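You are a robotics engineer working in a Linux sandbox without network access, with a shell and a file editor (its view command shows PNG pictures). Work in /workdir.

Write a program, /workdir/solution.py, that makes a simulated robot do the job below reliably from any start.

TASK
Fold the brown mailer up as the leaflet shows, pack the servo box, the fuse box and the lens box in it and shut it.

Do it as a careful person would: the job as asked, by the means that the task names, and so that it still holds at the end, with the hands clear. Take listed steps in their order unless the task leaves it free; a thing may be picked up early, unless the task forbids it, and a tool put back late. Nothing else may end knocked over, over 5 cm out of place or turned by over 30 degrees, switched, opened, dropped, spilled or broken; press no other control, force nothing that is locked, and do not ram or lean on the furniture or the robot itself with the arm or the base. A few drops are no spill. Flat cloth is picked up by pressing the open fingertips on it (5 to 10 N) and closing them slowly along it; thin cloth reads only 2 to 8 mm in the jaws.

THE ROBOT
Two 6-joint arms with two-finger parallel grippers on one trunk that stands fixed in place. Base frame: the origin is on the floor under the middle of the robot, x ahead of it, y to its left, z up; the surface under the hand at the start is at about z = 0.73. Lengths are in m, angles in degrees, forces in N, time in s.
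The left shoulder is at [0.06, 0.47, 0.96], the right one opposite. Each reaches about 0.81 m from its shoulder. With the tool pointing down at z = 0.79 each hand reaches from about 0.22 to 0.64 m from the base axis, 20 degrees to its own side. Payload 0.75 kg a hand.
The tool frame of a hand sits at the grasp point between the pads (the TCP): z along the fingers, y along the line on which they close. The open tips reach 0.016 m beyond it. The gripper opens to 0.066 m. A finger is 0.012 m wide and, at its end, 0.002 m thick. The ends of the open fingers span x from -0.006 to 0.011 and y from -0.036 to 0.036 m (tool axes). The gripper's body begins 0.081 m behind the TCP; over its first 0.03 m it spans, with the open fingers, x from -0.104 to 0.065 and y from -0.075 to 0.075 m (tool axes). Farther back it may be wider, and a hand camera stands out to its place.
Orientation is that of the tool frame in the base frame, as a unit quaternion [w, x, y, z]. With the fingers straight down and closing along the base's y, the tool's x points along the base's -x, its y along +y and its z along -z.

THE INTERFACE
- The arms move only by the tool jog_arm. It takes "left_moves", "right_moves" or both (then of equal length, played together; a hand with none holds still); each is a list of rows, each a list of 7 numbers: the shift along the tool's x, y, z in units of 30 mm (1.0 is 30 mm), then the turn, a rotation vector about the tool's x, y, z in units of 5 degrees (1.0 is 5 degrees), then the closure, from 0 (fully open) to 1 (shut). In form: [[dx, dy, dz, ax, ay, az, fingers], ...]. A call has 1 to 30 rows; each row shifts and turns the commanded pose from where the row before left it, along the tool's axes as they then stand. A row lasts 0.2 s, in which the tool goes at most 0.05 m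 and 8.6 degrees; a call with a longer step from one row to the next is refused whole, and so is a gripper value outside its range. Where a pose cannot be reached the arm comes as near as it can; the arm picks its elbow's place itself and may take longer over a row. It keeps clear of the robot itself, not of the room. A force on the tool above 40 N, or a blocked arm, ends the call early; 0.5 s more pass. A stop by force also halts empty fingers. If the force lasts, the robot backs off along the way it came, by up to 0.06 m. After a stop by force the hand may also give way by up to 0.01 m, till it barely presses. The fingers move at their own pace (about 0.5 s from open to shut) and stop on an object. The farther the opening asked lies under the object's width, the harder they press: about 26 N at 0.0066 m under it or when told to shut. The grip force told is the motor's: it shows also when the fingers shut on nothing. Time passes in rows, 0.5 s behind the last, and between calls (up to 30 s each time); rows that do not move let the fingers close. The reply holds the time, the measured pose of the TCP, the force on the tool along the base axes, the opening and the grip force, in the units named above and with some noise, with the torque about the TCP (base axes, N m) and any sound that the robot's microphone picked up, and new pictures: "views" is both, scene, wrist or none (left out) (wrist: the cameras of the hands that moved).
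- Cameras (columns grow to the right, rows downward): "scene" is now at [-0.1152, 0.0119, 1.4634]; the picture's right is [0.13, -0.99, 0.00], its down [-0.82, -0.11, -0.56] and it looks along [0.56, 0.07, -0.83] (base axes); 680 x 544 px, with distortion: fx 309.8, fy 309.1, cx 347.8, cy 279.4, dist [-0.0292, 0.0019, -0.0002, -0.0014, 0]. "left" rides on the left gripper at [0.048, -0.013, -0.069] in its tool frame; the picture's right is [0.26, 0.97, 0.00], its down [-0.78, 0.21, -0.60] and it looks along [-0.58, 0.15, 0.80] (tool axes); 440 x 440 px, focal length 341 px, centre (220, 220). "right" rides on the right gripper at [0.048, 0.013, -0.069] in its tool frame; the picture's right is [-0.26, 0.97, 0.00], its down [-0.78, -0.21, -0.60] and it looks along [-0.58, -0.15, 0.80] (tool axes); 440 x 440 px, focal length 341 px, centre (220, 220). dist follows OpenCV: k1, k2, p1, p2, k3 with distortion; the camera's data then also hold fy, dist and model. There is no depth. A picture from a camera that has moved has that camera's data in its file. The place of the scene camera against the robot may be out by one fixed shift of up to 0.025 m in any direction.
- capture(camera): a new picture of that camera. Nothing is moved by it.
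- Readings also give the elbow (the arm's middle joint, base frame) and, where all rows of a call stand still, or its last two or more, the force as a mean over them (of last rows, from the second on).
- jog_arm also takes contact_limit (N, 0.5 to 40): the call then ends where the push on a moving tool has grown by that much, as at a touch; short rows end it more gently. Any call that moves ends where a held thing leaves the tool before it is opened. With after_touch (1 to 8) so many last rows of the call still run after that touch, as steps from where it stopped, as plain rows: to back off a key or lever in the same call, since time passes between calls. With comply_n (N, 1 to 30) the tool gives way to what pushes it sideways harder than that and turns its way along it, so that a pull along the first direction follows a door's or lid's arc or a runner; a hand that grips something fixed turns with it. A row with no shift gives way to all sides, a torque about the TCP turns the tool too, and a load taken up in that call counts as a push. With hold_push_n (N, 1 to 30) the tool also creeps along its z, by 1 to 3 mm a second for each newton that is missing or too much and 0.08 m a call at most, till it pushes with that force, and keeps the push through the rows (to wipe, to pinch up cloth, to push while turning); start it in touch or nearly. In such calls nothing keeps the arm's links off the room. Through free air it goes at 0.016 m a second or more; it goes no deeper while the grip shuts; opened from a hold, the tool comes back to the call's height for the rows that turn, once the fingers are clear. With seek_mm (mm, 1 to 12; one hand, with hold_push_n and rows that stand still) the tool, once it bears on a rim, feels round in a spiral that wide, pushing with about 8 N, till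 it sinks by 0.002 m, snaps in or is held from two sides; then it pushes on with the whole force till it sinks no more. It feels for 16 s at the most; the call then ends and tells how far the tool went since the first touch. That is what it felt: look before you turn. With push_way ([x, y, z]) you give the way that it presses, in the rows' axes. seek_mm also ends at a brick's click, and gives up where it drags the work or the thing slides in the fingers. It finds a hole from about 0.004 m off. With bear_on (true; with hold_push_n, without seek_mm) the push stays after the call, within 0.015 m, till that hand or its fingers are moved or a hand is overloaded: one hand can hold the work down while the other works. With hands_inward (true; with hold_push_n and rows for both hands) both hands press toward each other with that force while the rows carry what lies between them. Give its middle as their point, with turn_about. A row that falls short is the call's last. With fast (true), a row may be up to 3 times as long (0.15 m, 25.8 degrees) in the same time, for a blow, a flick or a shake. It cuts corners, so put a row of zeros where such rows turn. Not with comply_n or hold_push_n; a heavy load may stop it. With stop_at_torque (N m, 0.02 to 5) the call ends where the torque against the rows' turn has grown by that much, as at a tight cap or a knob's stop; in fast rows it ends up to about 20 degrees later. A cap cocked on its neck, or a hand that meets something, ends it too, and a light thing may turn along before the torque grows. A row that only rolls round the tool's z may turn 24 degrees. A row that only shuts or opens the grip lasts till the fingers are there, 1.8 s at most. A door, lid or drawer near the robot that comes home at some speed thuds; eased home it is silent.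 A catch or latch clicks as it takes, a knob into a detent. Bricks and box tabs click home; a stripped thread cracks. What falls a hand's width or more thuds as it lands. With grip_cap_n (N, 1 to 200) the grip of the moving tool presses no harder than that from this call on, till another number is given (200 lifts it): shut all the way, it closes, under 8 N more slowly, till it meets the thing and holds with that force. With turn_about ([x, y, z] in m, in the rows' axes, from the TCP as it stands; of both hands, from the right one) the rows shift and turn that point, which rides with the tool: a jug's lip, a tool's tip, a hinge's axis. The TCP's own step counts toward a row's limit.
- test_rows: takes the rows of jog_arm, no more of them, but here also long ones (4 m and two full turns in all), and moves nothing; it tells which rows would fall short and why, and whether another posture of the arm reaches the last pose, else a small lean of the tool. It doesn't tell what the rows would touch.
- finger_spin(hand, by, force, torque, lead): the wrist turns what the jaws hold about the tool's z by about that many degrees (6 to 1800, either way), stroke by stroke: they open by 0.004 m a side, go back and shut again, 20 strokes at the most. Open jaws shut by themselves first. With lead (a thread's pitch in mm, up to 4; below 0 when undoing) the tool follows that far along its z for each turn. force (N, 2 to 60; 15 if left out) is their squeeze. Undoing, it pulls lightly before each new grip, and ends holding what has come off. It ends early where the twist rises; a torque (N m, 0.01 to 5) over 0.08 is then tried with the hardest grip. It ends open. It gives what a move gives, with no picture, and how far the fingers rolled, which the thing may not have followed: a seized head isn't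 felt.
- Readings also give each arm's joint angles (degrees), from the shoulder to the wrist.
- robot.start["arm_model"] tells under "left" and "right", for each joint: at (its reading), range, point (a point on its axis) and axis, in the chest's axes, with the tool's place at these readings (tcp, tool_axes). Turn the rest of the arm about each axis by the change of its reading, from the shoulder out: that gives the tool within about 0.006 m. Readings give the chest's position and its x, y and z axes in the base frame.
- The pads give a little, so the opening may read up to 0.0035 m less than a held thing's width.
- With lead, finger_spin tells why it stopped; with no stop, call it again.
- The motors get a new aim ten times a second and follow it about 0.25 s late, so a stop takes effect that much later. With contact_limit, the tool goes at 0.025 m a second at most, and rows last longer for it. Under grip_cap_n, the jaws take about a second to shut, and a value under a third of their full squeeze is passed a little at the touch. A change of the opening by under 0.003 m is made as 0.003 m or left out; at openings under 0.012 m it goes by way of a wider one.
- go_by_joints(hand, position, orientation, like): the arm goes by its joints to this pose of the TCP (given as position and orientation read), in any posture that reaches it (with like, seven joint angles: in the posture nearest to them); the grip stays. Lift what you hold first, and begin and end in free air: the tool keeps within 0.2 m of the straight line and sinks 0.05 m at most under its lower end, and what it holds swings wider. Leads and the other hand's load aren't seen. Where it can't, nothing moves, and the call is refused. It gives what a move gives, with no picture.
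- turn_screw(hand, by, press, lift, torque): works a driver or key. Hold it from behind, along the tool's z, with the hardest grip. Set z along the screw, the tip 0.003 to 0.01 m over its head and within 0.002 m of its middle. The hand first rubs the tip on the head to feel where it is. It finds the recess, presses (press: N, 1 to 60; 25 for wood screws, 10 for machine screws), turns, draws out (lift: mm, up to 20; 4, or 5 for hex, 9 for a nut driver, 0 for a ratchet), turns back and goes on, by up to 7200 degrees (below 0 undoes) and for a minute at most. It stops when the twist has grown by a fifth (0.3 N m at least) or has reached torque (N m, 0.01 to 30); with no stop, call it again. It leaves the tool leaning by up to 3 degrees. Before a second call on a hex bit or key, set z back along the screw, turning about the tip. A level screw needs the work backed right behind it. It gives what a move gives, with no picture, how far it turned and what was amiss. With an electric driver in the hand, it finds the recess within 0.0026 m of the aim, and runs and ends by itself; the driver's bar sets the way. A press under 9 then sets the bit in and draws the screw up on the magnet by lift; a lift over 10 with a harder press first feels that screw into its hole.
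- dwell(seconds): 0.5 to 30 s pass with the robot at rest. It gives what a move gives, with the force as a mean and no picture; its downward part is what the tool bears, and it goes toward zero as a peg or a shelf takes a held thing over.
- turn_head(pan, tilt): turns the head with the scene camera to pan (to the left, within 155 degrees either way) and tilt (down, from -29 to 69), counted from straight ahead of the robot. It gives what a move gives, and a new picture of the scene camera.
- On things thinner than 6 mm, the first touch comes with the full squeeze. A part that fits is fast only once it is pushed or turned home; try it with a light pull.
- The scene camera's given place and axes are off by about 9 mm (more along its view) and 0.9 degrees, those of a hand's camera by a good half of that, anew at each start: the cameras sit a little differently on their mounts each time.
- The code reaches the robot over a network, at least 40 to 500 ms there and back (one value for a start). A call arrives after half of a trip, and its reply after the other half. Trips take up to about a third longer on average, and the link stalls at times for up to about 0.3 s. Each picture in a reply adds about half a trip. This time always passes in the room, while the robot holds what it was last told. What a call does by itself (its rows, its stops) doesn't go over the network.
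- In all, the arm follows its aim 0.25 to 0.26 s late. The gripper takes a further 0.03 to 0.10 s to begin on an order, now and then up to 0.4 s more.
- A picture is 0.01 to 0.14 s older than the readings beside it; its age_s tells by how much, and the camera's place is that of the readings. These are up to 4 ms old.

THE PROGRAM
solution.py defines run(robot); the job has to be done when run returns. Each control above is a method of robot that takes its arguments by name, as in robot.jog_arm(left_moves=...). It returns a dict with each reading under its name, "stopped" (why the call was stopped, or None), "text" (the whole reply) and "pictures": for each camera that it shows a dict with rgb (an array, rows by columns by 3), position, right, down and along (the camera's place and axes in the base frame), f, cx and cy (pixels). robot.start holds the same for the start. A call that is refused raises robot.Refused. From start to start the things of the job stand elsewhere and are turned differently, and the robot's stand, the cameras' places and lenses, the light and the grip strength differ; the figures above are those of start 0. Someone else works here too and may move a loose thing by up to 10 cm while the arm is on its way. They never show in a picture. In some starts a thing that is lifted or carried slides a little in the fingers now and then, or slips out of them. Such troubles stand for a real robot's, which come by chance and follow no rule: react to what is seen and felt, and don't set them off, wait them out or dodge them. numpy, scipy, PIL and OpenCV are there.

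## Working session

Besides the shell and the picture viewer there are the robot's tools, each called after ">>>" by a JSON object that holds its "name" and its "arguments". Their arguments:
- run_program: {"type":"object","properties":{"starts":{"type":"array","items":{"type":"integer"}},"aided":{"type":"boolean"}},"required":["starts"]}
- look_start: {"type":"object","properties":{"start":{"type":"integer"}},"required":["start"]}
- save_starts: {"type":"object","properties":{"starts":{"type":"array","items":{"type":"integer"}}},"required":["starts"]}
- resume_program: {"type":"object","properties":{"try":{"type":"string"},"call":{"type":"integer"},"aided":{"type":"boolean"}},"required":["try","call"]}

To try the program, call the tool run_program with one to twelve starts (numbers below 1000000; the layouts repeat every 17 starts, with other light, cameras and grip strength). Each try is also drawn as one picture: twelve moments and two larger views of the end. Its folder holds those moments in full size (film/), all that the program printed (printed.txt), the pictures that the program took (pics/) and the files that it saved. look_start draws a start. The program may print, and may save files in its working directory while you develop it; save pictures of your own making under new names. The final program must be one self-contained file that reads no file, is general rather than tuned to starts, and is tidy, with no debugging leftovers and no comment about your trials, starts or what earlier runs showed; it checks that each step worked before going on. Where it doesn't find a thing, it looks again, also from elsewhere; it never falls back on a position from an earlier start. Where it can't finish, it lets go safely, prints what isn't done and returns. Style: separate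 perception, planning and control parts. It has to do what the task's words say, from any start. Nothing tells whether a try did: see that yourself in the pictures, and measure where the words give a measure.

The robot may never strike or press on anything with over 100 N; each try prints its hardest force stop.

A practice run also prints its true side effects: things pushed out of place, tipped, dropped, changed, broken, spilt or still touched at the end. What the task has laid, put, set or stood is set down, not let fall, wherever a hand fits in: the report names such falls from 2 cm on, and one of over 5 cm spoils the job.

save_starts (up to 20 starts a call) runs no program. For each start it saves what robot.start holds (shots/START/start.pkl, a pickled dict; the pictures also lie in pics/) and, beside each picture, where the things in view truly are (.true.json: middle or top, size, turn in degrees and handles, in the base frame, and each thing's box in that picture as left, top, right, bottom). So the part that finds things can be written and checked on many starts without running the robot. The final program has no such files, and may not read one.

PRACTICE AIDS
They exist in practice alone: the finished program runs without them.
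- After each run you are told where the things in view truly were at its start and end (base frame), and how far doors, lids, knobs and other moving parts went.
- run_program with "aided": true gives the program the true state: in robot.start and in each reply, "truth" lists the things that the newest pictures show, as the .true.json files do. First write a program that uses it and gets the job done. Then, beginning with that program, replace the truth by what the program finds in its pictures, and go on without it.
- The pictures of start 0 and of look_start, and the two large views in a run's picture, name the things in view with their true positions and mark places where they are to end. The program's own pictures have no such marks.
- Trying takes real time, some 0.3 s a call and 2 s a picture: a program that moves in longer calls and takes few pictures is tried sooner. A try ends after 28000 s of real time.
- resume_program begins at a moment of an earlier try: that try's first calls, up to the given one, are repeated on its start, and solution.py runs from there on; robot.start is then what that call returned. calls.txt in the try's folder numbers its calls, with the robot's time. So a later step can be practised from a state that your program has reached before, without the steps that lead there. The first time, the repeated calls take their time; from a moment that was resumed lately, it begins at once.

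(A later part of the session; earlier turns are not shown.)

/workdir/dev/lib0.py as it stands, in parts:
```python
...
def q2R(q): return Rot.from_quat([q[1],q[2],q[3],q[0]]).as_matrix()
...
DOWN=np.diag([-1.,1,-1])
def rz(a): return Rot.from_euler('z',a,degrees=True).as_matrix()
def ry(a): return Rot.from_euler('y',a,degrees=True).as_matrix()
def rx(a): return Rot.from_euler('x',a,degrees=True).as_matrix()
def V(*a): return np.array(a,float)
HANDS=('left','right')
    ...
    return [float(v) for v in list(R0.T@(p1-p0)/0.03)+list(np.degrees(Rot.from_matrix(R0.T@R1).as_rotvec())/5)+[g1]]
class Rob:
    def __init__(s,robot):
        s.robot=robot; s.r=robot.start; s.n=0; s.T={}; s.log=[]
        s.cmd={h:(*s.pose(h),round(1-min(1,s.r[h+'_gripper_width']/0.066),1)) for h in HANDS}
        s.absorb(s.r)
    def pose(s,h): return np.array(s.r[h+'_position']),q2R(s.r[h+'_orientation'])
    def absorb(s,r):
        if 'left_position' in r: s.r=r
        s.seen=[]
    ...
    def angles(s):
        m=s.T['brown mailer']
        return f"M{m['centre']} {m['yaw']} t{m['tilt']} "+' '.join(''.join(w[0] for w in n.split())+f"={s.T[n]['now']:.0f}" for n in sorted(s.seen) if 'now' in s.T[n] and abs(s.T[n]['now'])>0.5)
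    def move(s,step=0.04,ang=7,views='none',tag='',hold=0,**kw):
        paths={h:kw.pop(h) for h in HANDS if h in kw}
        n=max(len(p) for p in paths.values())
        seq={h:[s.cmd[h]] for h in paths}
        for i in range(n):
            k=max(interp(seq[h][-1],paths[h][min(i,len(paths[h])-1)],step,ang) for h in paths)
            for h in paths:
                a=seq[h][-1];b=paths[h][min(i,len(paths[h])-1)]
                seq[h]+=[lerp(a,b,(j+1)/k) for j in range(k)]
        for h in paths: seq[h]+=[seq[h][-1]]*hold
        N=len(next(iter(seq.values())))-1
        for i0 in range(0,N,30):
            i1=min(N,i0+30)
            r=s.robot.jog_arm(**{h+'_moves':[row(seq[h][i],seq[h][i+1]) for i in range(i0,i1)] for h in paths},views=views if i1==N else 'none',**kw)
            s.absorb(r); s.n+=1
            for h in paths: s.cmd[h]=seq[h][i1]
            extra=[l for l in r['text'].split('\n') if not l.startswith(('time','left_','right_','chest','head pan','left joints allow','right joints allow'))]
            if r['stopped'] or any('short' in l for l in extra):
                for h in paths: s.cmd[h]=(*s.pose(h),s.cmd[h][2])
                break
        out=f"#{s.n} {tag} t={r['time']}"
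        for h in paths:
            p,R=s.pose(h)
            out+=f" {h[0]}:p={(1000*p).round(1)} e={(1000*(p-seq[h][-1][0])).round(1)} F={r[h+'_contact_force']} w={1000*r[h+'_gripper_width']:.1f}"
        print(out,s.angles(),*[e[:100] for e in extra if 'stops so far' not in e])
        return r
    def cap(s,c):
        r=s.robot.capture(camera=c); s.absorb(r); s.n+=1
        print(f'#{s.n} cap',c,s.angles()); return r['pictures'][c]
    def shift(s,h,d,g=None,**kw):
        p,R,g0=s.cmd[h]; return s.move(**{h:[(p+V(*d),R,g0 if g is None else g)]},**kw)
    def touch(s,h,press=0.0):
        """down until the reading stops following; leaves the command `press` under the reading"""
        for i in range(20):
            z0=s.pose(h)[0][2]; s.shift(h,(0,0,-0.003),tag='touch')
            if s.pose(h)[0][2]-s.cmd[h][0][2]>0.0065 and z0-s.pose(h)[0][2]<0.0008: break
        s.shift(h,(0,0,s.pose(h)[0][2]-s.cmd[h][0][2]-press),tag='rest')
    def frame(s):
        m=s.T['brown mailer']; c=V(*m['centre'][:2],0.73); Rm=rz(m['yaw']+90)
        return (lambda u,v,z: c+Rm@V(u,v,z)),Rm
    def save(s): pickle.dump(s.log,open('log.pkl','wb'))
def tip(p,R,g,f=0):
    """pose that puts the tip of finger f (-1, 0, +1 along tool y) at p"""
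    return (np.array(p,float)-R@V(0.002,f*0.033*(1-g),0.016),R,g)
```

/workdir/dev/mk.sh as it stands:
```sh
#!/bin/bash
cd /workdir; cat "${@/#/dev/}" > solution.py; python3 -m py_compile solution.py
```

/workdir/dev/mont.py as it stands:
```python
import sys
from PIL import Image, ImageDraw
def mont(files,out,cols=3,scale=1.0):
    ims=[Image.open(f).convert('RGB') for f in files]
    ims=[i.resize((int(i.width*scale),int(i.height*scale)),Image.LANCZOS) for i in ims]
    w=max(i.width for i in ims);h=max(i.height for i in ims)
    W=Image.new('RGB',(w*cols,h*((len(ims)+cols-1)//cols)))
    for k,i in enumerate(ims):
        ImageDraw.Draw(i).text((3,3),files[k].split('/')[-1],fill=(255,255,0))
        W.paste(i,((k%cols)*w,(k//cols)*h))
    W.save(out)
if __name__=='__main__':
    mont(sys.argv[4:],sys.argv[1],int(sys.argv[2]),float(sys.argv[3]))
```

```bash
cd /workdir; head -48 runs/006_start4/printed.txt | sed 's/M\[/[/; s/ t0//; s/ t=[0-9.]*//' | cut -c1-150 | awk 'NR>2'; python3 dev/mont.py pics/a.png 3 0.8 $(ls runs/006_start4/pics/*right.png | tail -6)
```

```text
#3 touch l:p=[311.6  97.9 750. ] e=[4.2 1.1 3.5] F=[-0.4, 1.8, 3.5] w=0.0 [0.306, 0.06, 0.731] -89.0 
#4 touch l:p=[311.6  97.8 747.8] e=[4.2 1.  4.3] F=[-1.2, 1.9, 3.5] w=0.0 [0.306, 0.059, 0.731] -89.0 
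#5 touch l:p=[311.8  97.3 747.4] e=[4.4 0.5 6.9] F=[-3.9, 6.6, 10.9] w=0.0 [0.306, 0.059, 0.731] -89.0 
#6 rest l:p=[312.4  96.1 747.2] e=[ 5.  -0.7  9.8] F=[-4.3, 8.1, 16.3] w=0.0 [0.307, 0.058, 0.731] -89.0 
#7 touch r:p=[ 312.3 -133.5  756.2] e=[0.9 4.  5.8] F=[-0.4, 0.7, 3.0] w=66.0 [0.307, 0.058, 0.731] -89.0 
#8 touch r:p=[ 312.4 -133.2  753.3] e=[1.  4.3 5.9] F=[-1.3, -0.3, 3.0] w=66.0 [0.307, 0.058, 0.731] -89.0 
#9 touch r:p=[ 311.9 -133.7  750.6] e=[0.5 3.8 6.2] F=[-3.3, -3.0, 7.9] w=66.0 [0.307, 0.057, 0.731] -89.0 
#10 touch r:p=[ 312.  -133.7  750.5] e=[0.6 3.8 9.1] F=[-2.8, -3.0, 13.0] w=66.0 [0.307, 0.057, 0.731] -89.0 
#11 rest r:p=[ 311.8 -134.2  750.6] e=[0.4 3.3 0.1] F=[0.7, 1.3, -3.3] w=65.8 [0.307, 0.057, 0.731] -89.0 
#12 fwd r:p=[ 310.8 -135.5  750.7] e=[-0.6 -1.   0.2] F=[-1.0, -3.5, 0.4] w=66.0 [0.307, 0.057, 0.731] -89.0 
#13 fwd r:p=[ 312.5 -133.2  752.3] e=[ 1.2 -1.7  1.8] F=[-2.1, -3.6, 1.4] w=66.0 [0.307, 0.057, 0.731] -89.0 
#14 fwd r:p=[ 313.8 -129.1  753.8] e=[ 2.5 -0.6  3.3] F=[-3.1, -4.5, 1.5] w=66.0 [0.307, 0.057, 0.731] -89.0 
#15 fwd r:p=[ 312.7 -126.   754. ] e=[ 1.5 -0.5  3.5] F=[-3.4, -5.2, 2.4] w=66.0 [0.307, 0.057, 0.731] -89.0 
#16 fwd r:p=[ 313.1 -123.1  753.8] e=[ 1.9 -0.6  3.3] F=[-3.3, -5.1, 2.2] w=66.0 [0.307, 0.057, 0.731] -89.0 
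#17 fwd r:p=[ 312.9 -120.5  753.5] e=[ 1.8 -1.   3. ] F=[-3.0, -5.6, 1.9] w=66.0 [0.307, 0.057, 0.731] -89.0 
#18 fwd r:p=[ 312.9 -117.2  753.8] e=[ 1.8 -0.7  3.3] F=[-3.4, -5.7, 1.2] w=66.0 [0.307, 0.057, 0.731] -89.0 
#19 fwd r:p=[ 313.5 -114.2  754.8] e=[ 2.5 -0.7  4.3] F=[-3.3, -4.6, 2.7] w=66.0 [0.307, 0.057, 0.731] -89.0 
#20 fwd r:p=[ 312.7 -111.9  754.5] e=[ 1.7 -1.4  4. ] F=[-2.4, -6.1, 1.9] w=66.0 [0.307, 0.057, 0.731] -89.0 
#21 fwd r:p=[ 313.  -108.5  754.3] e=[ 2.1 -1.   3.8] F=[-3.4, -4.8, 1.5] w=66.0 [0.308, 0.057, 0.731] -89.0 
#22 fwd r:p=[ 312.8 -105.9  753.8] e=[ 1.9 -1.4  3.3] F=[-3.0, -5.3, 3.0] w=66.0 [0.308, 0.057, 0.731] -89.0 
#23 fwd r:p=[ 313.4 -102.4  754.4] e=[ 2.6 -0.9  3.9] F=[-3.3, -5.2, 2.8] w=66.0 [0.308, 0.057, 0.731] -89.0 
#24 cap right [0.308, 0.057, 0.731] -89.0 
#25 up r:p=[ 312.  -102.9  754. ] e=[ 1.2 -2.4  0.5] F=[-2.0, -3.4, -0.1] w=66.0 [0.308, 0.056, 0.731] -89.0 
#26 up r:p=[ 311.4 -102.1  754.7] e=[ 0.6 -2.6 -1.8] F=[-1.1, -2.6, -0.2] w=66.0 [0.308, 0.056, 0.731] -89.0 
#27 up r:p=[ 311.2 -102.2  755.5] e=[ 0.4 -3.7 -4. ] F=[-1.0, -1.9, -1.6] w=66.0 [0.308, 0.056, 0.731] -89.0 
#28 up r:p=[ 310.  -102.5  755.9] e=[-0.7 -5.  -6.6] F=[-0.2, -1.0, -4.3] w=66.0 [0.308, 0.056, 0.731] -89.0 
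#29 up r:p=[ 310.  -101.9  757.9] e=[-0.7 -5.4 -7.6] F=[0.7, -1.2, -5.7] w=66.0 [0.308, 0.056, 0.731] -89.0 
#30 up r:p=[ 309.9 -100.6  760.4] e=[-0.8 -5.1 -8.1] F=[1.0, -1.0, -4.8] w=66.0 [0.308, 0.056, 0.731] -89.0 
#31 up r:p=[309.8 -99.  764.1] e=[-0.9 -4.5 -7.4] F=[0.4, -1.7, -4.4] w=66.0 [0.308, 0.056, 0.731] -89.0 
#32 up r:p=[310.1 -98.4 766.7] e=[-0.6 -4.9 -7.8] F=[0.9, -0.3, -4.9] w=66.0 [0.308, 0.056, 0.731] -89.0 
#33 cap right [0.308, 0.056, 0.731] -89.0 
#34 back r:p=[ 310.5 -121.9  770.3] e=[-0.7  1.6 -4.2] F=[4.1, 4.6, -4.0] w=66.0 [0.308, 0.056, 0.731] -89.0 
#35 back l:p=[311.1  97.7 761.7] e=[ 3.7  0.9 -5.7] F=[4.4, -3.2, -4.9] w=0.0 [0.307, 0.057, 0.732] -89.0 
#36  l:p=[310.   97.9 761.9] e=[ 1.6  4.1 -2.6] F=[-1.7, 2.5, -1.1] w=0.0 r:p=[ 311.6 -145.3  775.9] e=[-1.   2.5 -2.5] F=[4.7, 4.3, -4.2] w=66.0 [0.3
#37  l:p=[311.2  96.5 750.6] e=[2.8 2.7 1.1] F=[-3.3, 3.8, 3.3] w=0.0 r:p=[ 312.8 -143.2  767.4] e=[0.2 4.6 6. ] F=[0.3, 0.6, 3.5] w=66.0 [0.307, 0.05
#38 touch l:p=[311.2  96.2 748.5] e=[2.8 2.4 2. ] F=[-2.4, 2.3, 3.3] w=0.0 [0.307, 0.057, 0.732] -89.0 
#39 touch l:p=[311.3  95.5 747.2] e=[2.9 1.7 3.7] F=[-3.0, 5.4, 6.9] w=0.0 [0.307, 0.056, 0.731] -89.0 
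#40 touch l:p=[312.   94.5 747.3] e=[3.6 0.7 6.8] F=[-4.9, 6.3, 11.6] w=0.0 [0.308, 0.055, 0.731] -89.0 
#41 rest l:p=[312.7  92.6 746.9] e=[ 4.3 -1.2  9.6] F=[-5.0, 7.9, 16.0] w=0.0 [0.309, 0.054, 0.731] -89.0 
#42 touch r:p=[ 312.7 -143.3  763.7] e=[0.1 4.5 5.3] F=[-0.6, -0.5, 2.8] w=66.0 [0.309, 0.054, 0.731] -89.0 
#43 touch r:p=[ 312.8 -143.4  761.2] e=[0.2 4.4 5.8] F=[-0.9, 0.2, 3.7] w=66.0 [0.309, 0.053, 0.731] -89.0 
#44 touch r:p=[ 312.4 -143.7  758.3] e=[-0.2  4.1  5.9] F=[-0.6, -0.2, 5.6] w=66.0 [0.309, 0.053, 0.731] -89.0 
#45 touch r:p=[ 312.6 -143.7  758.2] e=[0.  4.1 8.8] F=[-6.4, -8.4, 15.9] w=66.0 [0.309, 0.053, 0.731] -89.0 
#46 rest r:p=[ 312.6 -145.   758.1] e=[ 0.   2.8 -0.1] F=[1.9, 2.0, -3.6] w=65.6 [0.309, 0.053, 0.731] -89.0 
#47 fwd r:p=[ 312.6 -145.5  758.1] e=[ 0.1 -0.7 -0.1] F=[-3.7, -2.7, 0.4] w=66.0 [0.309, 0.053, 0.731] -89.0 
#48 fwd r:p=[ 312.8 -143.2  759.1] e=[ 0.3 -1.4  0.9] F=[-2.4, -3.0, 0.1] w=66.0 [0.309, 0.053, 0.731] -89.0 
```

View /workdir/pics/a.png

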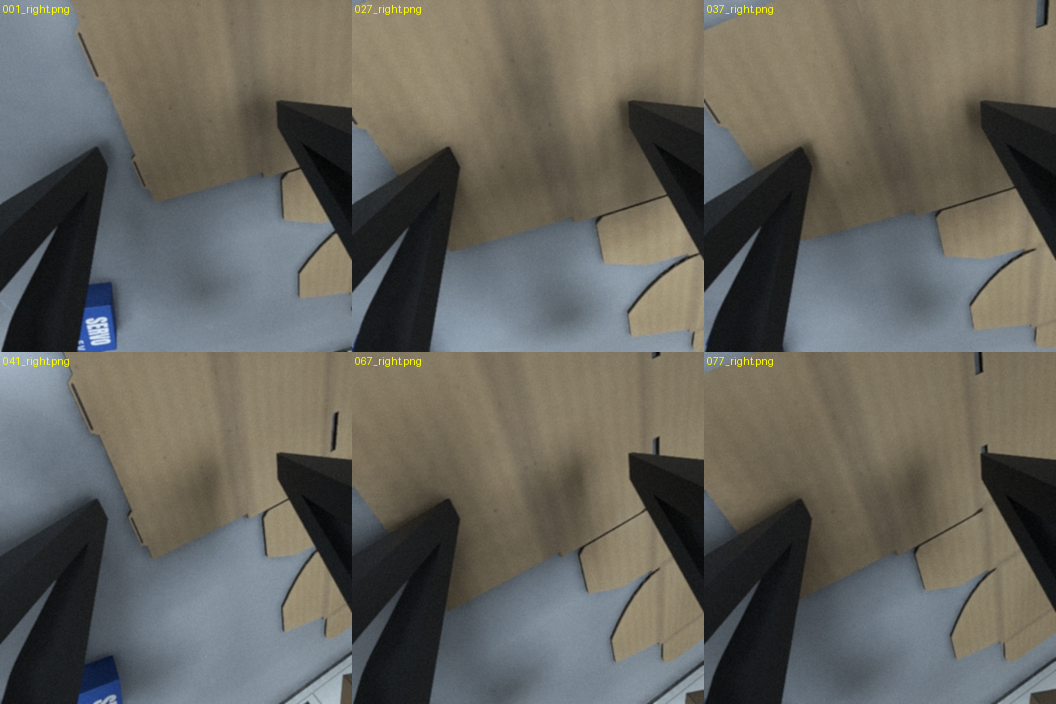

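```bash
cd /workdir && python3 - <<'EOF'
s=open('dev/lib0.py').read()
s=s.replace("HANDS=(","LOG=open('log.txt','w')\ndef print(*a):\n    LOG.write(' '.join(str(x) for x in a)+'\\n'); LOG.flush()\nHANDS=(")
s=s.replace('''out=f"#{s.n} {tag} t={r['time']}"''','''out=f"#{s.n} {tag}"''')
s=s.replace('''f"M{m['centre']} {m['yaw']} t{m['tilt']} "''','''f"M{','.join(str(round(1000*x)) for x in m['centre'])},{m['yaw']:.0f},t{m['tilt']:.0f} "''')
s=s.replace('''p={(1000*p).round(1)} e={(1000*(p-seq[h][-1][0])).round(1)} F={r[h+'_contact_force']} w={1000*r[h+'_gripper_width']:.1f}"''','''{fmt(1000*p,1)} e{fmt(1000*(p-seq[h][-1][0]))} F{fmt(r[h+'_contact_force'])} w{1000*r[h+'_gripper_width']:.0f}"''')
s=s.replace("class Rob:","def fmt(v,n=0): return ','.join(f'{x:.{n}f}' for x in v)\nclass Rob:")
open('dev/lib0.py','w').write(s)
EOF
cat > dev/e1.py <<'EOF'
def run(robot):
    b=Rob(robot)
    for th in (8,25):
        W,Rm=b.frame()
        RL=Rm@rx(-25)@DOWN; RR=Rm@rx(th)@DOWN
        b.move(left=[tip(W(0,0.03,0.02),RL,1)],right=[tip(W(0,-0.232,0.02),RR,0,-1)],views='wrist')
        b.move(left=[tip(W(0,0.03,0.005),RL,1)],right=[tip(W(0,-0.232,0.003),RR,0,-1)])
        b.touch('left',0.010)
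        b.touch('right',0.0035)
        y0=b.T['brown mailer']['centre'][1]
        for i in range(12):
            b.shift('right',Rm@V(0,0.003,0),tag='fwd')
            if b.T['brown mailer']['centre'][1]-y0>0.0015: break
        b.cap('right')
        for i in range(10):
            b.shift('right',Rm@V(0,0.0015,0.003),tag='up')
        b.cap('right')
        b.shift('right',Rm@V(0,-0.03,0.0),tag='back')
        b.shift('left',Rm@V(0,0,0.03),tag='back')
    b.save()
EOF
dev/mk.sh lib0.py e1.py
```

```text
(no output)
```

>>> {"name": "run_program", "arguments": {"starts": [4], "aided": true}}

```text
start 4: the program ran to its end; ended at 56 s after 74 calls; force stops 1, the hardest at 40 N; side effects: none; picture: runs/007_start4/film.png
truly, at the start (base frame, m): brown mailer middle [0.306, 0.06, 0.731], turned -89.0 degrees; servo box middle [0.438, -0.231, 0.739], turned -18.0 degrees; brown mailer inside top [0.31, 0.06, 0.733], turned -89.0 degrees; fuse box middle [0.296, 0.344, 0.739], turned -11.0 degrees; lens box middle [0.403, 0.298, 0.739], turned 87.0 degrees; brown mailer right outer wall middle [0.307, -0.063, 0.731], turned to -0.0 degrees (shut 90.0, open 0.0); brown mailer right wall top middle [0.307, -0.096, 0.731], turned to 0.0 degrees (shut 90.0, open 0.0); brown mailer right back ear middle [0.392, -0.054, 0.731], turned to 0.0 degrees (shut 90.0, open 0.0); brown mailer right inner wall middle [0.308, -0.129, 0.731], turned to 0.0 degrees (shut 90.0, open 0.0); brown mailer left back ear middle [0.39, 0.175, 0.731], turned to 0.0 degrees (shut 90.0, open 0.0); brown mailer right front ear middle [0.222, -0.056, 0.731], turned to -0.0 degrees (shut 90.0, open 0.0); brown mailer left inner wall middle [0.304, 0.248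, 0.731], turned to 0.0 degrees (shut 90.0, open 0.0); brown mailer left wall top middle [0.305, 0.215, 0.731], turned to 0.0 degrees (shut 90.0, open 0.0); brown mailer right lid wing middle [0.478, -0.043, 0.731], turned to 0.0 degrees (shut 90.0, open 0.0); brown mailer back wall middle [0.392, 0.06, 0.731], turned to -0.0 degrees (shut 90.0, open 0.0); brown mailer left outer wall middle [0.305, 0.183, 0.731], turned to -0.0 degrees (shut 90.0, open 0.0)
truly, at the end (base frame, m): brown mailer middle [0.312, 0.057, 0.732], turned -89.0 degrees; servo box middle [0.438, -0.231, 0.739], turned -18.0 degrees; brown mailer inside top [0.316, 0.057, 0.733], turned -89.0 degrees; fuse box middle [0.296, 0.344, 0.739], turned -11.0 degrees; lens box middle [0.403, 0.298, 0.739], turned 87.0 degrees; brown mailer right inner wall middle [0.315, -0.131, 0.732], turned to 0.0 degrees (shut 90.0, open 0.0); brown mailer right wall top middle [0.315, -0.099, 0.732], turned to -0.0 degrees (shut 90.0, open 0.0); brown mailer left outer wall middle [0.309, 0.18, 0.732], turned to 0.3 degrees (shut 90.0, open 0.0); brown mailer back wall middle [0.398, 0.059, 0.732], turned to 0.0 degrees (shut 90.0, open 0.0); brown mailer right outer wall middle [0.314, -0.066, 0.732], turned to 0.1 degrees (shut 90.0, open 0.0); brown mailer front wall middle [0.226, 0.055, 0.732], turned to 0.1 degrees (shut 90.0, open 0.0); brown mailer left back ear middle [0.394, 0.173, 0.732], turned to 0.0 degrees (shut 90.0, open 0.0); brown mailer left wall top middle [0.308, 0.213, 0.732], turned to -0.0 degrees (shut 90.0, open 0.0); brown mailer left front ear middle [0.225, 0.17, 0.732], turned to 0.0 degrees (shut 90.0, open 0.0); brown mailer right back ear middle [0.399, -0.056, 0.732], turned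 to 0.0 degrees (shut 90.0, open 0.0); brown mailer right front ear middle [0.229, -0.06, 0.732], turned to 0.0 degrees (shut 90.0, open 0.0)
truly, parts that move: brown mailer right outer wall turns from 90 (shut) to 0 (open) degrees: -0 at the start, -0 to 3.5 on the way, 0.1 at the end; brown mailer right wall top turns from 90 (shut) to 0 (open) degrees: 0 at the start, -0.2 to 5.2 on the way, -0 at the end; brown mailer right back ear turns from 90 (shut) to 0 (open) degrees: 0 at the start, 0 to 0 on the way, 0 at the end; brown mailer right inner wall turns from 90 (shut) to 0 (open) degrees: 0 at the start, -0.3 to 5.5 on the way, 0 at the end; brown mailer left back ear turns from 90 (shut) to 0 (open) degrees: 0 at the start, 0 to 0 on the way, 0 at the end; brown mailer right front ear turns from 90 (shut) to 0 (open) degrees: -0 at the start, -0 to -0 on the way, 0 at the end; brown mailer left inner wall turns from 90 (shut) to 0 (open) degrees: 0 at the start, 0 to 0 on the way, 0 at the end; brown mailer left wall top turns from 90 (shut) to 0 (open) degrees: 0 at the start, 0 to 0 on the way, -0 at the end
```

```bash
cd /workdir; cat $(ls -d runs/* | tail -1)/log.txt | grep -v touch
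```

```text
#1  l:312.0,96.4,770.0 e5,-0,5 F1,-1,2 w0 r:312.2,-135.9,777.4 e1,6,7 F-1,2,3 w66 M306,60,731,-89,t0 
#2  l:310.6,97.5,753.1 e3,1,4 F-2,2,3 w0 r:311.5,-136.7,759.9 e-0,5,6 F-1,-0,2 w66 M306,60,731,-89,t0 
#6 rest l:311.1,95.4,747.2 e4,-1,10 F-5,7,16 w0 M307,58,731,-89,t0 
#11 rest r:311.6,-137.2,750.5 e0,4,3 F-1,0,4 w66 M307,57,731,-89,t0 
#12 fwd r:311.2,-137.9,750.6 e-0,1,4 F-3,-5,2 w66 M307,57,731,-89,t0 
#13 fwd r:313.0,-135.8,750.8 e2,-0,4 F-3,-5,2 w66 M307,57,731,-89,t0 
#14 fwd r:313.1,-133.2,751.0 e2,-1,4 F-3,-4,2 w66 M307,57,731,-89,t0 
#15 fwd r:313.6,-132.5,750.5 e2,-3,3 F-4,-6,4 w66 M307,57,731,-89,t0 
#16 fwd r:313.5,-127.3,750.7 e2,-1,4 F-3,-5,3 w66 M307,57,731,-89,t0 
#17 fwd r:313.1,-126.1,750.4 e2,-3,3 F-3,-6,4 w66 M307,57,731,-89,t0 
#18 fwd r:313.4,-125.9,750.1 e2,-5,3 F-5,-10,6 w66 M307,57,731,-89,t0 
#19 fwd r:313.8,-125.5,750.0 e3,-8,3 F-6,-12,7 w66 M307,57,731,-89,t0 
#20 fwd r:314.1,-125.4,749.8 e3,-11,3 F-6,-15,10 w66 M308,57,731,-89,t0 
#21 fwd r:314.5,-125.3,749.5 e4,-14,3 F-8,-18,13 w66 M308,57,731,-89,t0 
#22 fwd r:314.8,-125.2,749.3 e4,-17,2 F-10,-21,17 w66 M308,57,731,-89,t0 
#23 fwd r:315.3,-125.1,749.0 e4,-20,2 F-11,-23,17 w66 M308,57,731,-89,t0 
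#24 cap right M308,57,731,-89,t0 
#25 up r:315.3,-125.0,748.9 e4,-21,-1 F-10,-22,13 w66 M308,57,731,-89,t0 
#26 up r:315.5,-124.8,748.9 e5,-22,-4 F-8,-21,7 w66 M308,57,731,-89,t0 
#27 up r:317.3,-123.0,750.2 e6,-22,-6 F-5,-19,2 w66 M309,59,731,-89,t0 row=1
#28 up r:317.6,-122.9,751.3 e7,-23,-8 F-5,-17,1 w66 M309,59,731,-89,t0 row=1
#29 up r:318.1,-122.6,752.3 e7,-25,-10 F-4,-19,1 w66 M309,59,731,-89,t0 row=2
#30 up r:318.2,-122.6,753.3 e7,-26,-12 F-2,-17,-2 w66 M309,59,731,-89,t0 row=2
#31 up r:318.7,-122.6,754.1 e8,-28,-14 F-2,-16,-3 w66 M309,59,731,-89,t0 row=3
#32 up r:318.5,-122.5,755.3 e8,-29,-16 F-2,-17,-3 w66 M309,59,731,-89,t0 row=4
#33 up r:318.8,-122.4,756.5 e8,-30,-18 F-1,-16,-4 w66 M309,59,731,-89,t0 row=4 rwt=1
#34 up r:319.1,-121.8,758.8 e8,-31,-18 F-0,-15,-4 w66 M309,59,731,-89,t0 riw=5 rwt=5
#35 cap right M309,59,731,-89,t0 riw=6 rwt=5
#36 back r:314.0,-121.5,774.2 e3,-1,-3 F5,5,-4 w66 M309,59,731,-89,t0 
#37 back l:311.5,98.1,761.5 e4,1,-6 F4,-5,-4 w0 M309,60,732,-89,t0 
#38  l:311.1,98.3,761.7 e1,2,-3 F1,-1,-0 w0 r:313.0,-145.8,776.7 e-2,3,-2 F5,5,-4 w66 M309,60,732,-89,t0 
#39  l:311.0,97.9,750.9 e1,1,1 F-3,4,2 w0 r:314.4,-143.2,768.5 e-0,6,7 F0,0,2 w66 M309,60,732,-89,t0 
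#43 rest l:312.8,94.8,747.3 e2,-2,10 F-5,8,16 w0 M310,57,731,-89,t0 
#48 rest r:314.6,-144.8,758.2 e-0,4,3 F-0,1,1 w65 M311,57,731,-89,t0 
#49 fwd r:314.7,-144.8,758.3 e0,1,3 F-1,-2,1 w66 M311,57,731,-89,t0 
#50 fwd r:315.3,-143.2,759.0 e1,-0,4 F-3,-4,3 w66 M311,56,731,-89,t0 
#51 fwd r:315.7,-139.8,759.3 e1,-0,4 F-4,-5,2 w66 M311,56,731,-89,t0 
#52 fwd r:315.5,-137.7,759.4 e1,-1,5 F-3,-4,3 w66 M311,56,731,-89,t0 
#53 fwd r:315.8,-134.3,759.1 e1,-1,4 F-4,-4,3 w66 M311,56,731,-89,t0 
#54 fwd r:316.5,-133.6,758.1 e2,-3,3 F-2,-6,3 w66 M311,56,731,-89,t0 
#55 fwd r:316.9,-133.3,757.9 e3,-6,3 F-5,-9,5 w66 M311,56,731,-89,t0 
#56 fwd r:317.0,-133.0,757.9 e3,-8,3 F-7,-14,10 w66 M311,56,731,-89,t0 
#57 fwd r:317.3,-132.9,757.8 e3,-11,3 F-9,-17,14 w66 M311,56,731,-89,t0 
#58 fwd r:317.6,-132.8,757.7 e3,-14,3 F-10,-22,18 w66 M311,56,731,-89,t0 
#59 fwd r:317.9,-132.6,757.6 e4,-17,3 F-13,-25,20 w66 M311,56,731,-89,t0 
#60 fwd r:317.8,-132.6,757.7 e4,-20,3 F0,-2,7 w66 M311,57,731,-89,t0  stopped in row 1 (right hand): the force on the tool passed its limit at 40 N (the readings are from
#61 cap right M311,57,731,-89,t0 
#62 up r:317.9,-133.1,757.7 e0,-2,-3 F1,0,-1 w66 M312,57,731,-89,t0 
#63 up r:317.7,-134.0,757.6 e-0,-4,-6 F0,-1,-5 w66 M312,57,731,-89,t0 
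#64 up r:316.1,-133.7,758.7 e-2,-6,-8 F-1,-1,-5 w66 M312,57,731,-89,t0 
#65 up r:316.2,-132.0,762.2 e-1,-5,-8 F0,-1,-4 w66 M312,57,731,-89,t0 
#66 up r:316.1,-130.4,764.7 e-2,-5,-8 F0,-1,-4 w66 M312,57,731,-89,t0 
#67 up r:316.3,-129.4,767.7 e-1,-6,-8 F0,-1,-5 w66 M312,57,731,-89,t0 
#68 up r:315.6,-127.3,770.5 e-2,-5,-8 F-0,-1,-4 w66 M312,57,731,-89,t0 
#69 up r:316.0,-126.6,773.6 e-2,-6,-8 F-1,-1,-5 w66 M312,57,731,-89,t0 
#70 up r:316.1,-124.9,776.9 e-1,-6,-8 F-1,-1,-4 w66 M312,57,731,-89,t0 
#71 up r:316.6,-123.5,778.5 e-1,-6,-9 F0,-1,-5 w66 M312,57,731,-89,t0 
#72 cap right M312,57,731,-89,t0 
#73 back r:317.3,-145.5,783.0 e-1,2,-5 F5,4,-4 w66 M312,57,731,-89,t0 
#74 back l:314.2,94.4,771.3 e4,-2,4 F3,-5,-6 w0 M312,57,732,-89,t0 
```

```bash
cd /workdir && cat > dev/kin0.py <<'EOF'
SH={'left':V(0.06,0.47,0.96),'right':V(0.06,-0.47,0.96)}
UP=np.hypot(0.05955,0.3); UPA=np.arctan2(0.05955,0.3); FORE=0.3; HAND=0.1997
FL=np.array([[0,0,1.],[0,1,0],[-1,0,0]])
def _rx(a): c,s=np.cos(a),np.sin(a); return np.array([[1,0,0],[0,c,-s],[0,s,c]])
def _ry(a): c,s=np.cos(a),np.sin(a); return np.array([[c,0,s],[0,1,0],[-s,0,c]])
def _rz(a): c,s=np.cos(a),np.sin(a); return np.array([[c,-s,0],[s,c,0],[0,0,1]])
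def fk(h,q):
    A=_rz(q[0]); e=SH[h]+A@V(UP*np.sin(q[1]+UPA),0,UP*np.cos(q[1]+UPA))
    B=A@_ry(q[1]+q[2]-np.pi/2); w=e+FORE*B[:,0]
    R=B@_rx(q[3])@_ry(q[4])@_rx(q[5])@FL
    return w+HAND*R[:,2],R
def ik(h,p,R,near=None):
    d=p-HAND*R[:,2]-SH[h]; a1=np.arctan2(d[1],d[0]); r=np.hypot(d[0],d[1]); L=np.hypot(r,d[2])
    c=(L*L-UP*UP-FORE*FORE)/(2*UP*FORE)
    if abs(c)>1: return None
    bend=np.arccos(c); a2=np.arctan2(r,d[2])-np.arctan2(FORE*np.sin(bend),UP+FORE*c)-UPA; a3=bend+UPA
    M=(_rz(a1)@_ry(a2+a3-np.pi/2)).T@R@FL.T
    a5=np.arccos(np.clip(M[0,0],-1,1)); a4=np.arctan2(M[1,0],-M[2,0]); a6=np.arctan2(M[0,1],M[0,2])
    q=V(a1,a2,a3,a4,a5,a6)
    if near is not None:
        alt=V(a1,a2,a3,a4+np.pi,-a5,a6+np.pi)
        q,alt=[near+(x-near+np.pi)%(2*np.pi)-np.pi for x in (q,alt)]
        if np.abs(alt-near).sum()<np.abs(q-near).sum(): q=alt
    return q
def joints(h,r):
    j=np.radians(r[h+'_joint angles']); s=-1 if h=='left' else 1
    return V(s*j[0],j[1],j[3],s*j[4],j[5],s*j[6])
EOF
cat > dev/e1.py <<'EOF'
def run(robot):
    b=Rob(robot); rng=np.random.default_rng(1); data=[]
    def rec():
        data.append({h:(b.cmd[h],b.pose(h),b.r[h+'_joint angles'],b.r[h+'_contact_force']) for h in HANDS})
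    for k in range(10):
        tg={}
        for h,s in (('left',1),('right',-1)):
            R=rz(rng.uniform(-20,20))@rx(-s*rng.uniform(0,35))@ry(rng.uniform(-20,15))@rz(-s*rng.uniform(0,90))@DOWN
            tg[h]=(V(rng.uniform(0.3,0.42),s*rng.uniform(0.11,0.22),rng.uniform(0.82,0.87)),R,0)
        b.move(left=[tg['left']],right=[tg['right']]); rec()
        for i in range(14):
            t2={}
            for h in HANDS:
                p,R,g=b.cmd[h]; sc=rng.choice([0.3,1,1])
                t2[h]=(p+0.3*(tg[h][0]-p)+sc*rng.uniform(-0.015,0.015,3),Rot.from_rotvec(sc*rng.uniform(-0.06,0.06,3)*(i%2)).as_matrix()@R,g)
            b.move(left=[t2['left']],right=[t2['right']],step=0.004 if k%2 else 0.008,ang=2); rec()
    pickle.dump(data,open('fric.pkl','wb'))
EOF
dev/mk.sh lib0.py kin0.py e1.py; python3 - <<'EOF'
import os,sys; os.chdir('/tmp'); sys.path.insert(0,'/workdir')
import solution as S, pickle, numpy as np
d=pickle.load(open('/workdir/runs/005_start4/log.pkl','rb'))[1]
for h in S.HANDS:
    q=S.ik(h,np.array(d[h+'_position']),S.q2R(d[h+'_orientation'])); print(np.degrees(q),np.degrees(S.joints(h,d)))
EOF
```

```text
[-49.385   28.365  113.2563 -40.6798  23.3931 -14.157 ] [-49.4  28.4 113.2 -40.7  23.5 -14.1]
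[ 32.9259  23.4925 130.9349  93.5195  36.9469 -53.8844] [ 32.9  23.6 130.9  93.5  37.1 -53.9]
```

>>> {"name": "run_program", "arguments": {"starts": [4,1], "aided": true}}

```text
start 4: the program ran to its end; ended at 203 s after 150 calls; force stops 0; side effects: none; picture: runs/008_start4/film.png
truly, at the start (base frame, m): brown mailer middle [0.306, 0.06, 0.731], turned -89.0 degrees; servo box middle [0.438, -0.231, 0.739], turned -18.0 degrees; brown mailer inside top [0.31, 0.06, 0.733], turned -89.0 degrees; fuse box middle [0.296, 0.344, 0.739], turned -11.0 degrees; lens box middle [0.403, 0.298, 0.739], turned 87.0 degrees; brown mailer right outer wall middle [0.307, -0.063, 0.731], turned to -0.0 degrees (shut 90.0, open 0.0); brown mailer right wall top middle [0.307, -0.096, 0.731], turned to 0.0 degrees (shut 90.0, open 0.0); brown mailer right back ear middle [0.392, -0.054, 0.731], turned to 0.0 degrees (shut 90.0, open 0.0); brown mailer right inner wall middle [0.308, -0.129, 0.731], turned to 0.0 degrees (shut 90.0, open 0.0); brown mailer left back ear middle [0.39, 0.175, 0.731], turned to 0.0 degrees (shut 90.0, open 0.0); brown mailer right front ear middle [0.222, -0.056, 0.731], turned to -0.0 degrees (shut 90.0, open 0.0); brown mailer left inner wall middle [0.304, 0.248, 0.731], turned to 0.0 degrees (shut 90.0, open 0.0); brown mailer left wall top middle [0.305, 0.215, 0.731], turned to 0.0 degrees (shut 90.0, open 0.0); brown mailer right lid wing middle [0.478, -0.043, 0.731], turned to 0.0 degrees (shut 90.0, open 0.0); brown mailer back wall middle [0.392, 0.06, 0.731], turned to -0.0 degrees (shut 90.0, open 0.0); brown mailer left outer wall middle [0.305, 0.183, 0.731], turned to -0.0 degrees (shut 90.0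, open 0.0)
truly, at the end (base frame, m): brown mailer middle [0.306, 0.06, 0.731], turned -89.0 degrees; servo box middle [0.438, -0.231, 0.739], turned -18.0 degrees; brown mailer inside top [0.31, 0.06, 0.733], turned -89.0 degrees; fuse box middle [0.296, 0.344, 0.739], turned -11.0 degrees; lens box middle [0.403, 0.298, 0.739], turned 87.0 degrees; brown mailer left outer wall middle [0.305, 0.183, 0.731], turned to -0.0 degrees (shut 90.0, open 0.0); brown mailer left wall top middle [0.305, 0.215, 0.731], turned to 0.0 degrees (shut 90.0, open 0.0); brown mailer left back ear middle [0.39, 0.175, 0.731], turned to 0.0 degrees (shut 90.0, open 0.0); brown mailer right back ear middle [0.392, -0.054, 0.731], turned to 0.0 degrees (shut 90.0, open 0.0); brown mailer left front ear middle [0.22, 0.174, 0.731], turned to -0.0 degrees (shut 90.0, open 0.0); brown mailer left inner wall middle [0.304, 0.248, 0.731], turned to 0.0 degrees (shut 90.0, open 0.0); brown mailer right inner wall middle [0.308, -0.129, 0.731], turned to 0.0 degrees (shut 90.0, open 0.0); brown mailer right lid wing middle [0.478, -0.043, 0.731], turned to 0.0 degrees (shut 90.0, open 0.0); brown mailer back wall middle [0.392, 0.06, 0.731], turned to -0.0 degrees (shut 90.0, open 0.0); brown mailer right wall top middle [0.307, -0.096, 0.731], turned to 0.0 degrees (shut 90.0, open 0.0); brown mailer right outer wall middle [0.307, -0.063, 0.731], turned to -0.0 degrees (shut 90.0, open 0.0)
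truly, parts that move: brown mailer right outer wall turns from 90 (shut) to 0 (open) degrees: -0 at the start, -0 to -0 on the way, -0 at the end; brown mailer right wall top turns from 90 (shut) to 0 (open) degrees: 0 at the start, 0 to 0 on the way, 0 at the end; brown mailer right back ear turns from 90 (shut) to 0 (open) degrees: 0 at the start, 0 to 0 on the way, 0 at the end; brown mailer right inner wall turns from 90 (shut) to 0 (open) degrees: 0 at the start, 0 to 0 on the way, 0 at the end; brown mailer left back ear turns from 90 (shut) to 0 (open) degrees: 0 at the start, 0 to 0 on the way, 0 at the end; brown mailer right front ear turns from 90 (shut) to 0 (open) degrees: -0 at the start, -0 to -0 on the way, -0 at the end; brown mailer left inner wall turns from 90 (shut) to 0 (open) degrees: 0 at the start, 0 to 0 on the way, 0 at the end; brown mailer left wall top turns from 90 (shut) to 0 (open) degrees: 0 at the start, 0 to 0 on the way, 0 at the end

start 1: the program ran to its end; ended at 215 s after 150 calls; force stops 0; side effects: none; picture: runs/008_start1/film.png
truly, at the start (base frame, m): brown mailer middle [0.271, 0.008, 0.731], turned -80.0 degrees; servo box middle [0.427, -0.268, 0.739], turned 32.0 degrees; brown mailer inside top [0.275, 0.009, 0.733], turned -80.0 degrees; fuse box middle [0.395, 0.26, 0.739], turned 176.0 degrees; lens box middle [0.242, 0.288, 0.739], turned 130.0 degrees; brown mailer right back ear middle [0.373, -0.091, 0.731], turned to 0.0 degrees (shut 90.0, open 0.0); brown mailer right outer wall middle [0.291, -0.113, 0.731], turned to -0.0 degrees (shut 90.0, open 0.0); brown mailer right wall top middle [0.297, -0.146, 0.731], turned to 0.0 degrees (shut 90.0, open 0.0); brown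 mailer right inner wall middle [0.302, -0.178, 0.731], turned to 0.0 degrees (shut 90.0, open 0.0); brown mailer back wall middle [0.356, 0.022, 0.731], turned to -0.0 degrees (shut 90.0, open 0.0); brown mailer right lid wing middle [0.457, -0.066, 0.731], turned to 0.0 degrees (shut 90.0, open 0.0); brown mailer right front ear middle [0.206, -0.119, 0.731], turned to -0.0 degrees (shut 90.0, open 0.0); measuring glass middle [0.355, 0.38, 0.763], turned -70.0 degrees; brown mailer lid middle [0.439, 0.036, 0.731], turned to -0.0 degrees (shut 90.0, open 0.0); glass cradle middle [0.46, 0.385, 0.742], turned -90.0 degrees; brown mailer left lid wing middle [0.423, 0.139, 0.731], turned to 0.0 degrees (shut 90.0, open 0.0)
truly, at the end (base frame, m): brown mailer middle [0.271, 0.008, 0.731], turned -80.0 degrees; servo box middle [0.427, -0.268, 0.739], turned 32.0 degrees; brown mailer inside top [0.275, 0.009, 0.733], turned -80.0 degrees; fuse box middle [0.395, 0.26, 0.739], turned 176.0 degrees; lens box middle [0.242, 0.288, 0.739], turned 130.0 degrees; brown mailer left back ear middle [0.335, 0.135, 0.731], turned to 0.0 degrees (shut 90.0, open 0.0); brown mailer right back ear middle [0.373, -0.091, 0.731], turned to 0.0 degrees (shut 90.0, open 0.0); brown mailer left outer wall middle [0.25, 0.129, 0.731], turned to -0.0 degrees (shut 90.0, open 0.0); brown mailer left wall top middle [0.245, 0.162, 0.731], turned to 0.0 degrees (shut 90.0, open 0.0); brown mailer right lid wing middle [0.457, -0.066, 0.731], turned to 0.0 degrees (shut 90.0, open 0.0); brown mailer left inner wall middle [0.24, 0.193, 0.731], turned to 0.0 degrees (shut 90.0, open 0.0); brown mailer left lid wing middle [0.423, 0.139, 0.731], turned to 0.0 degrees (shut 90.0, open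 0.0); brown mailer right wall top middle [0.297, -0.146, 0.731], turned to 0.0 degrees (shut 90.0, open 0.0); brown mailer right inner wall middle [0.302, -0.178, 0.731], turned to 0.0 degrees (shut 90.0, open 0.0); brown mailer right outer wall middle [0.291, -0.113, 0.731], turned to -0.0 degrees (shut 90.0, open 0.0); brown mailer back wall middle [0.356, 0.022, 0.731], turned to -0.0 degrees (shut 90.0, open 0.0)
truly, parts that move: brown mailer right back ear turns from 90 (shut) to 0 (open) degrees: 0 at the start, 0 to 0 on the way, 0 at the end; brown mailer right outer wall turns from 90 (shut) to 0 (open) degrees: -0 at the start, -0 to -0 on the way, -0 at the end; brown mailer right wall top turns from 90 (shut) to 0 (open) degrees: 0 at the start, 0 to 0 on the way, 0 at the end; brown mailer right inner wall turns from 90 (shut) to 0 (open) degrees: 0 at the start, 0 to 0 on the way, 0 at the end; brown mailer back wall turns from 90 (shut) to 0 (open) degrees: -0 at the start, -0 to -0 on the way, -0 at the end; brown mailer right lid wing turns from 90 (shut) to 0 (open) degrees: 0 at the start, 0 to 0 on the way, 0 at the end; brown mailer right front ear turns from 90 (shut) to 0 (open) degrees: -0 at the start, -0 to -0 on the way, -0 at the end; brown mailer lid turns from 90 (shut) to 0 (open) degrees: -0 at the start, -0 to -0 on the way, -0 at the end
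```

```bash
cd /workdir; cat > dev/plot.py <<'EOF'
import numpy as np, cv2
def scat(panels,out,cols=3,w=330,h=220):
    rows=(len(panels)+cols-1)//cols; im=np.full((rows*h,cols*w,3),255,np.uint8)
    C=[(200,0,0),(0,0,220),(0,150,0),(0,160,200),(150,0,150),(0,0,0)]
    for k,(t,series) in enumerate(panels):
        X=np.concatenate([s[0] for s in series]);Y=np.concatenate([s[1] for s in series])
        x0,x1,y0,y1=X.min(),X.max()+1e-9,Y.min(),Y.max()+1e-9; ox,oy=(k%cols)*w,(k//cols)*h
        f=lambda x,y:(int(ox+10+(w-20)*(x-x0)/(x1-x0)),int(oy+h-10-(h-30)*(y-y0)/(y1-y0)))
        cv2.rectangle(im,(ox,oy),(ox+w,oy+h),(0,0,0)); cv2.line(im,f(x0,np.clip(0,y0,y1)),f(x1,np.clip(0,y0,y1)),(200,200,200)); cv2.line(im,f(np.clip(0,x0,x1),y0),f(np.clip(0,x0,x1),y1),(200,200,200))
        for j,s in enumerate(series):
            for x,y in zip(s[0],s[1]): cv2.circle(im,f(x,y),1,C[j%6],-1)
        cv2.putText(im,f'{t} x[{x0:.3g},{x1:.3g}] y[{y0:.3g},{y1:.3g}]',(ox+3,oy+13),0,0.4,(0,0,0))
    cv2.imwrite(out,im)
EOF
cat > dev/f1.py <<'EOF'
import os,sys; os.chdir('/tmp'); sys.path[:0]=['/workdir','/workdir/dev']
from solution import *; from plot import scat
from builtins import print
P=[[] for i in range(6)]
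for run in ('008_start4','008_start1'):
  D=pickle.load(open(f'/workdir/runs/{run}/fric.pkl','rb'))
  for h in HANDS:
    X=[];prev=None
    for k,d in enumerate(D):
        c,m,j,F=d[h]; qj=joints(h,{h+'_joint angles':j}); qm=ik(h,*m,near=qj); qc=ik(h,c[0],c[1],near=qj)
        if qc is None or qm is None: prev=None; continue
        if prev is not None and k%15: X.append(np.r_[qm-prev,qm-qc])
        prev=qm
    X=np.degrees(X)
    for i in range(6): P[i].append((np.clip(X[:,i],-4,4),np.clip(X[:,6+i],-2,2)))
scat([(f'j{i}',P[i]) for i in range(6)],'/workdir/pics/a.png')
EOF
python3 dev/f1.py; grep -c short runs/008*/log.txt
```

```text
runs/008_start1/log.txt:0
runs/008_start4/log.txt:0
```

View /workdir/pics/a.png

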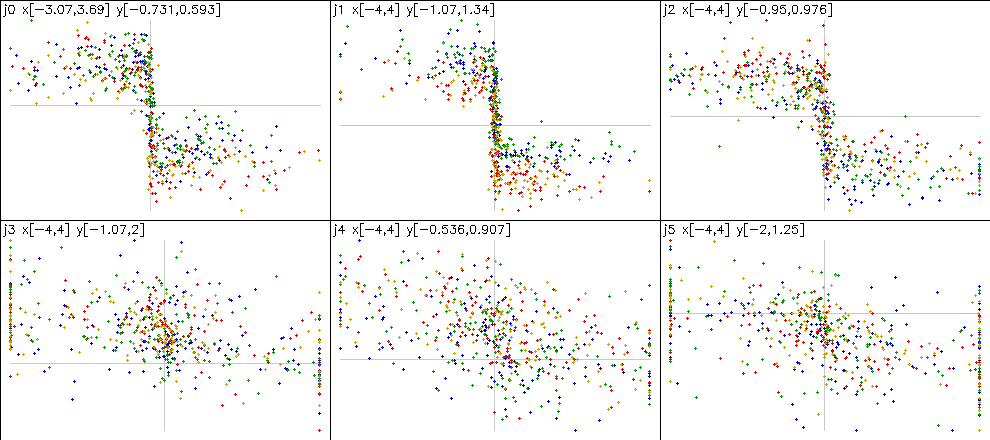

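```bash
cd /workdir; cat > dev/f1.py <<'EOF'
import os,sys; os.chdir('/tmp'); sys.path[:0]=['/workdir','/workdir/dev']
from solution import *; from plot import scat
from builtins import print
PP=[]
for run in ('008_start4','008_start1'):
  D=pickle.load(open(f'/workdir/runs/{run}/fric.pkl','rb'))
  for h in HANDS:
    X=[];prev=None
    for k,d in enumerate(D):
        c,m,j,F=d[h]; qj=joints(h,{h+'_joint angles':j}); qm=ik(h,*m,near=qj); qc=ik(h,c[0],c[1],near=qj)
        if qc is None or qm is None: prev=None; continue
        if prev is not None and k%15: X.append(np.r_[np.degrees(qm-prev),np.degrees(qm-qc),qm,k])
        prev=qm
    X=np.array(X)
    for i in range(6):
        ok=abs(X[:,i])>0.25; s=np.sign(X[ok,i]); e=X[ok,6+i]; slow=(X[ok,-1]//15)%2
        A=np.c_[np.ones(len(s)),-s]; w=np.linalg.lstsq(A,e,rcond=None)[0]; res=e-A@w
        print(run,h,i,w.round(2),'res',res.std().round(3),'slow',res[slow==1].std().round(3), 'lag slow/fast',(-s*(e-w[0]))[slow==1].mean().round(2),(-s*(e-w[0]))[slow==0].mean().round(2),'ac',np.corrcoef(res[1:],res[:-1])[0,1].round(2))
        if i<3 and run.endswith('4'): PP+=[(f'{h} j{i} vs q',[(np.degrees(X[ok,12+i][s==a]),e[s==a]) for a in(1,-1)])]
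scat(PP,'/workdir/pics/a.png')
EOF
python3 dev/f1.py
```

```text
008_start4 left 0 [-0.01  0.29] res 0.105 slow 0.089 lag slow/fast 0.28 0.3 ac 0.38
008_start4 left 1 [0.22 0.61] res 0.14 slow 0.167 lag slow/fast 0.62 0.6 ac 0.58
008_start4 left 2 [-0.14  0.47] res 0.17 slow 0.176 lag slow/fast 0.45 0.49 ac 0.59
008_start4 left 3 [0.51 0.15] res 0.536 slow 0.472 lag slow/fast 0.04 0.26 ac 0.47
008_start4 left 4 [0.12 0.14] res 0.241 slow 0.188 lag slow/fast 0.16 0.13 ac 0.55
008_start4 left 5 [-0.46  0.26] res 0.574 slow 0.524 lag slow/fast 0.16 0.35 ac 0.45
008_start4 right 0 [-0.07  0.36] res 0.109 slow 0.109 lag slow/fast 0.36 0.35 ac 0.46
008_start4 right 1 [-0.07  0.62] res 0.155 slow 0.163 lag slow/fast 0.62 0.61 ac 0.64
008_start4 right 2 [0.04 0.44] res 0.167 slow 0.164 lag slow/fast 0.47 0.42 ac 0.35
008_start4 right 3 [0.62 0.24] res 0.562 slow 0.666 lag slow/fast 0.24 0.23 ac 0.42
008_start4 right 4 [0.25 0.17] res 0.213 slow 0.204 lag slow/fast 0.17 0.16 ac 0.31
008_start4 right 5 [-0.5   0.32] res 0.56 slow 0.656 lag slow/fast 0.33 0.31 ac 0.36
008_start1 left 0 [0.01 0.28] res 0.112 slow 0.097 lag slow/fast 0.28 0.27 ac 0.35
008_start1 left 1 [0.3 0.6] res 0.152 slow 0.172 lag slow/fast 0.61 0.59 ac 0.49
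008_start1 left 2 [-0.11  0.42] res 0.169 slow 0.172 lag slow/fast 0.43 0.41 ac 0.3
008_start1 left 3 [0.52 0.26] res 0.482 slow 0.408 lag slow/fast 0.19 0.34 ac 0.37
008_start1 left 4 [0.17 0.13] res 0.247 slow 0.212 lag slow/fast 0.15 0.11 ac 0.53
008_start1 left 5 [-0.34  0.35] res 0.558 slow 0.443 lag slow/fast 0.27 0.42 ac 0.35
008_start1 right 0 [-0.11  0.32] res 0.13 slow 0.122 lag slow/fast 0.33 0.31 ac 0.36
008_start1 right 1 [-0.05  0.62] res 0.171 slow 0.159 lag slow/fast 0.63 0.62 ac 0.52
008_start1 right 2 [-0.06  0.43] res 0.175 slow 0.146 lag slow/fast 0.43 0.43 ac 0.4
008_start1 right 3 [0.52 0.19] res 0.487 slow 0.53 lag slow/fast 0.16 0.22 ac 0.3
008_start1 right 4 [0.28 0.12] res 0.218 slow 0.223 lag slow/fast 0.13 0.12 ac 0.37
008_start1 right 5 [-0.27  0.3 ] res 0.495 slow 0.541 lag slow/fast 0.22 0.37 ac 0.26
```

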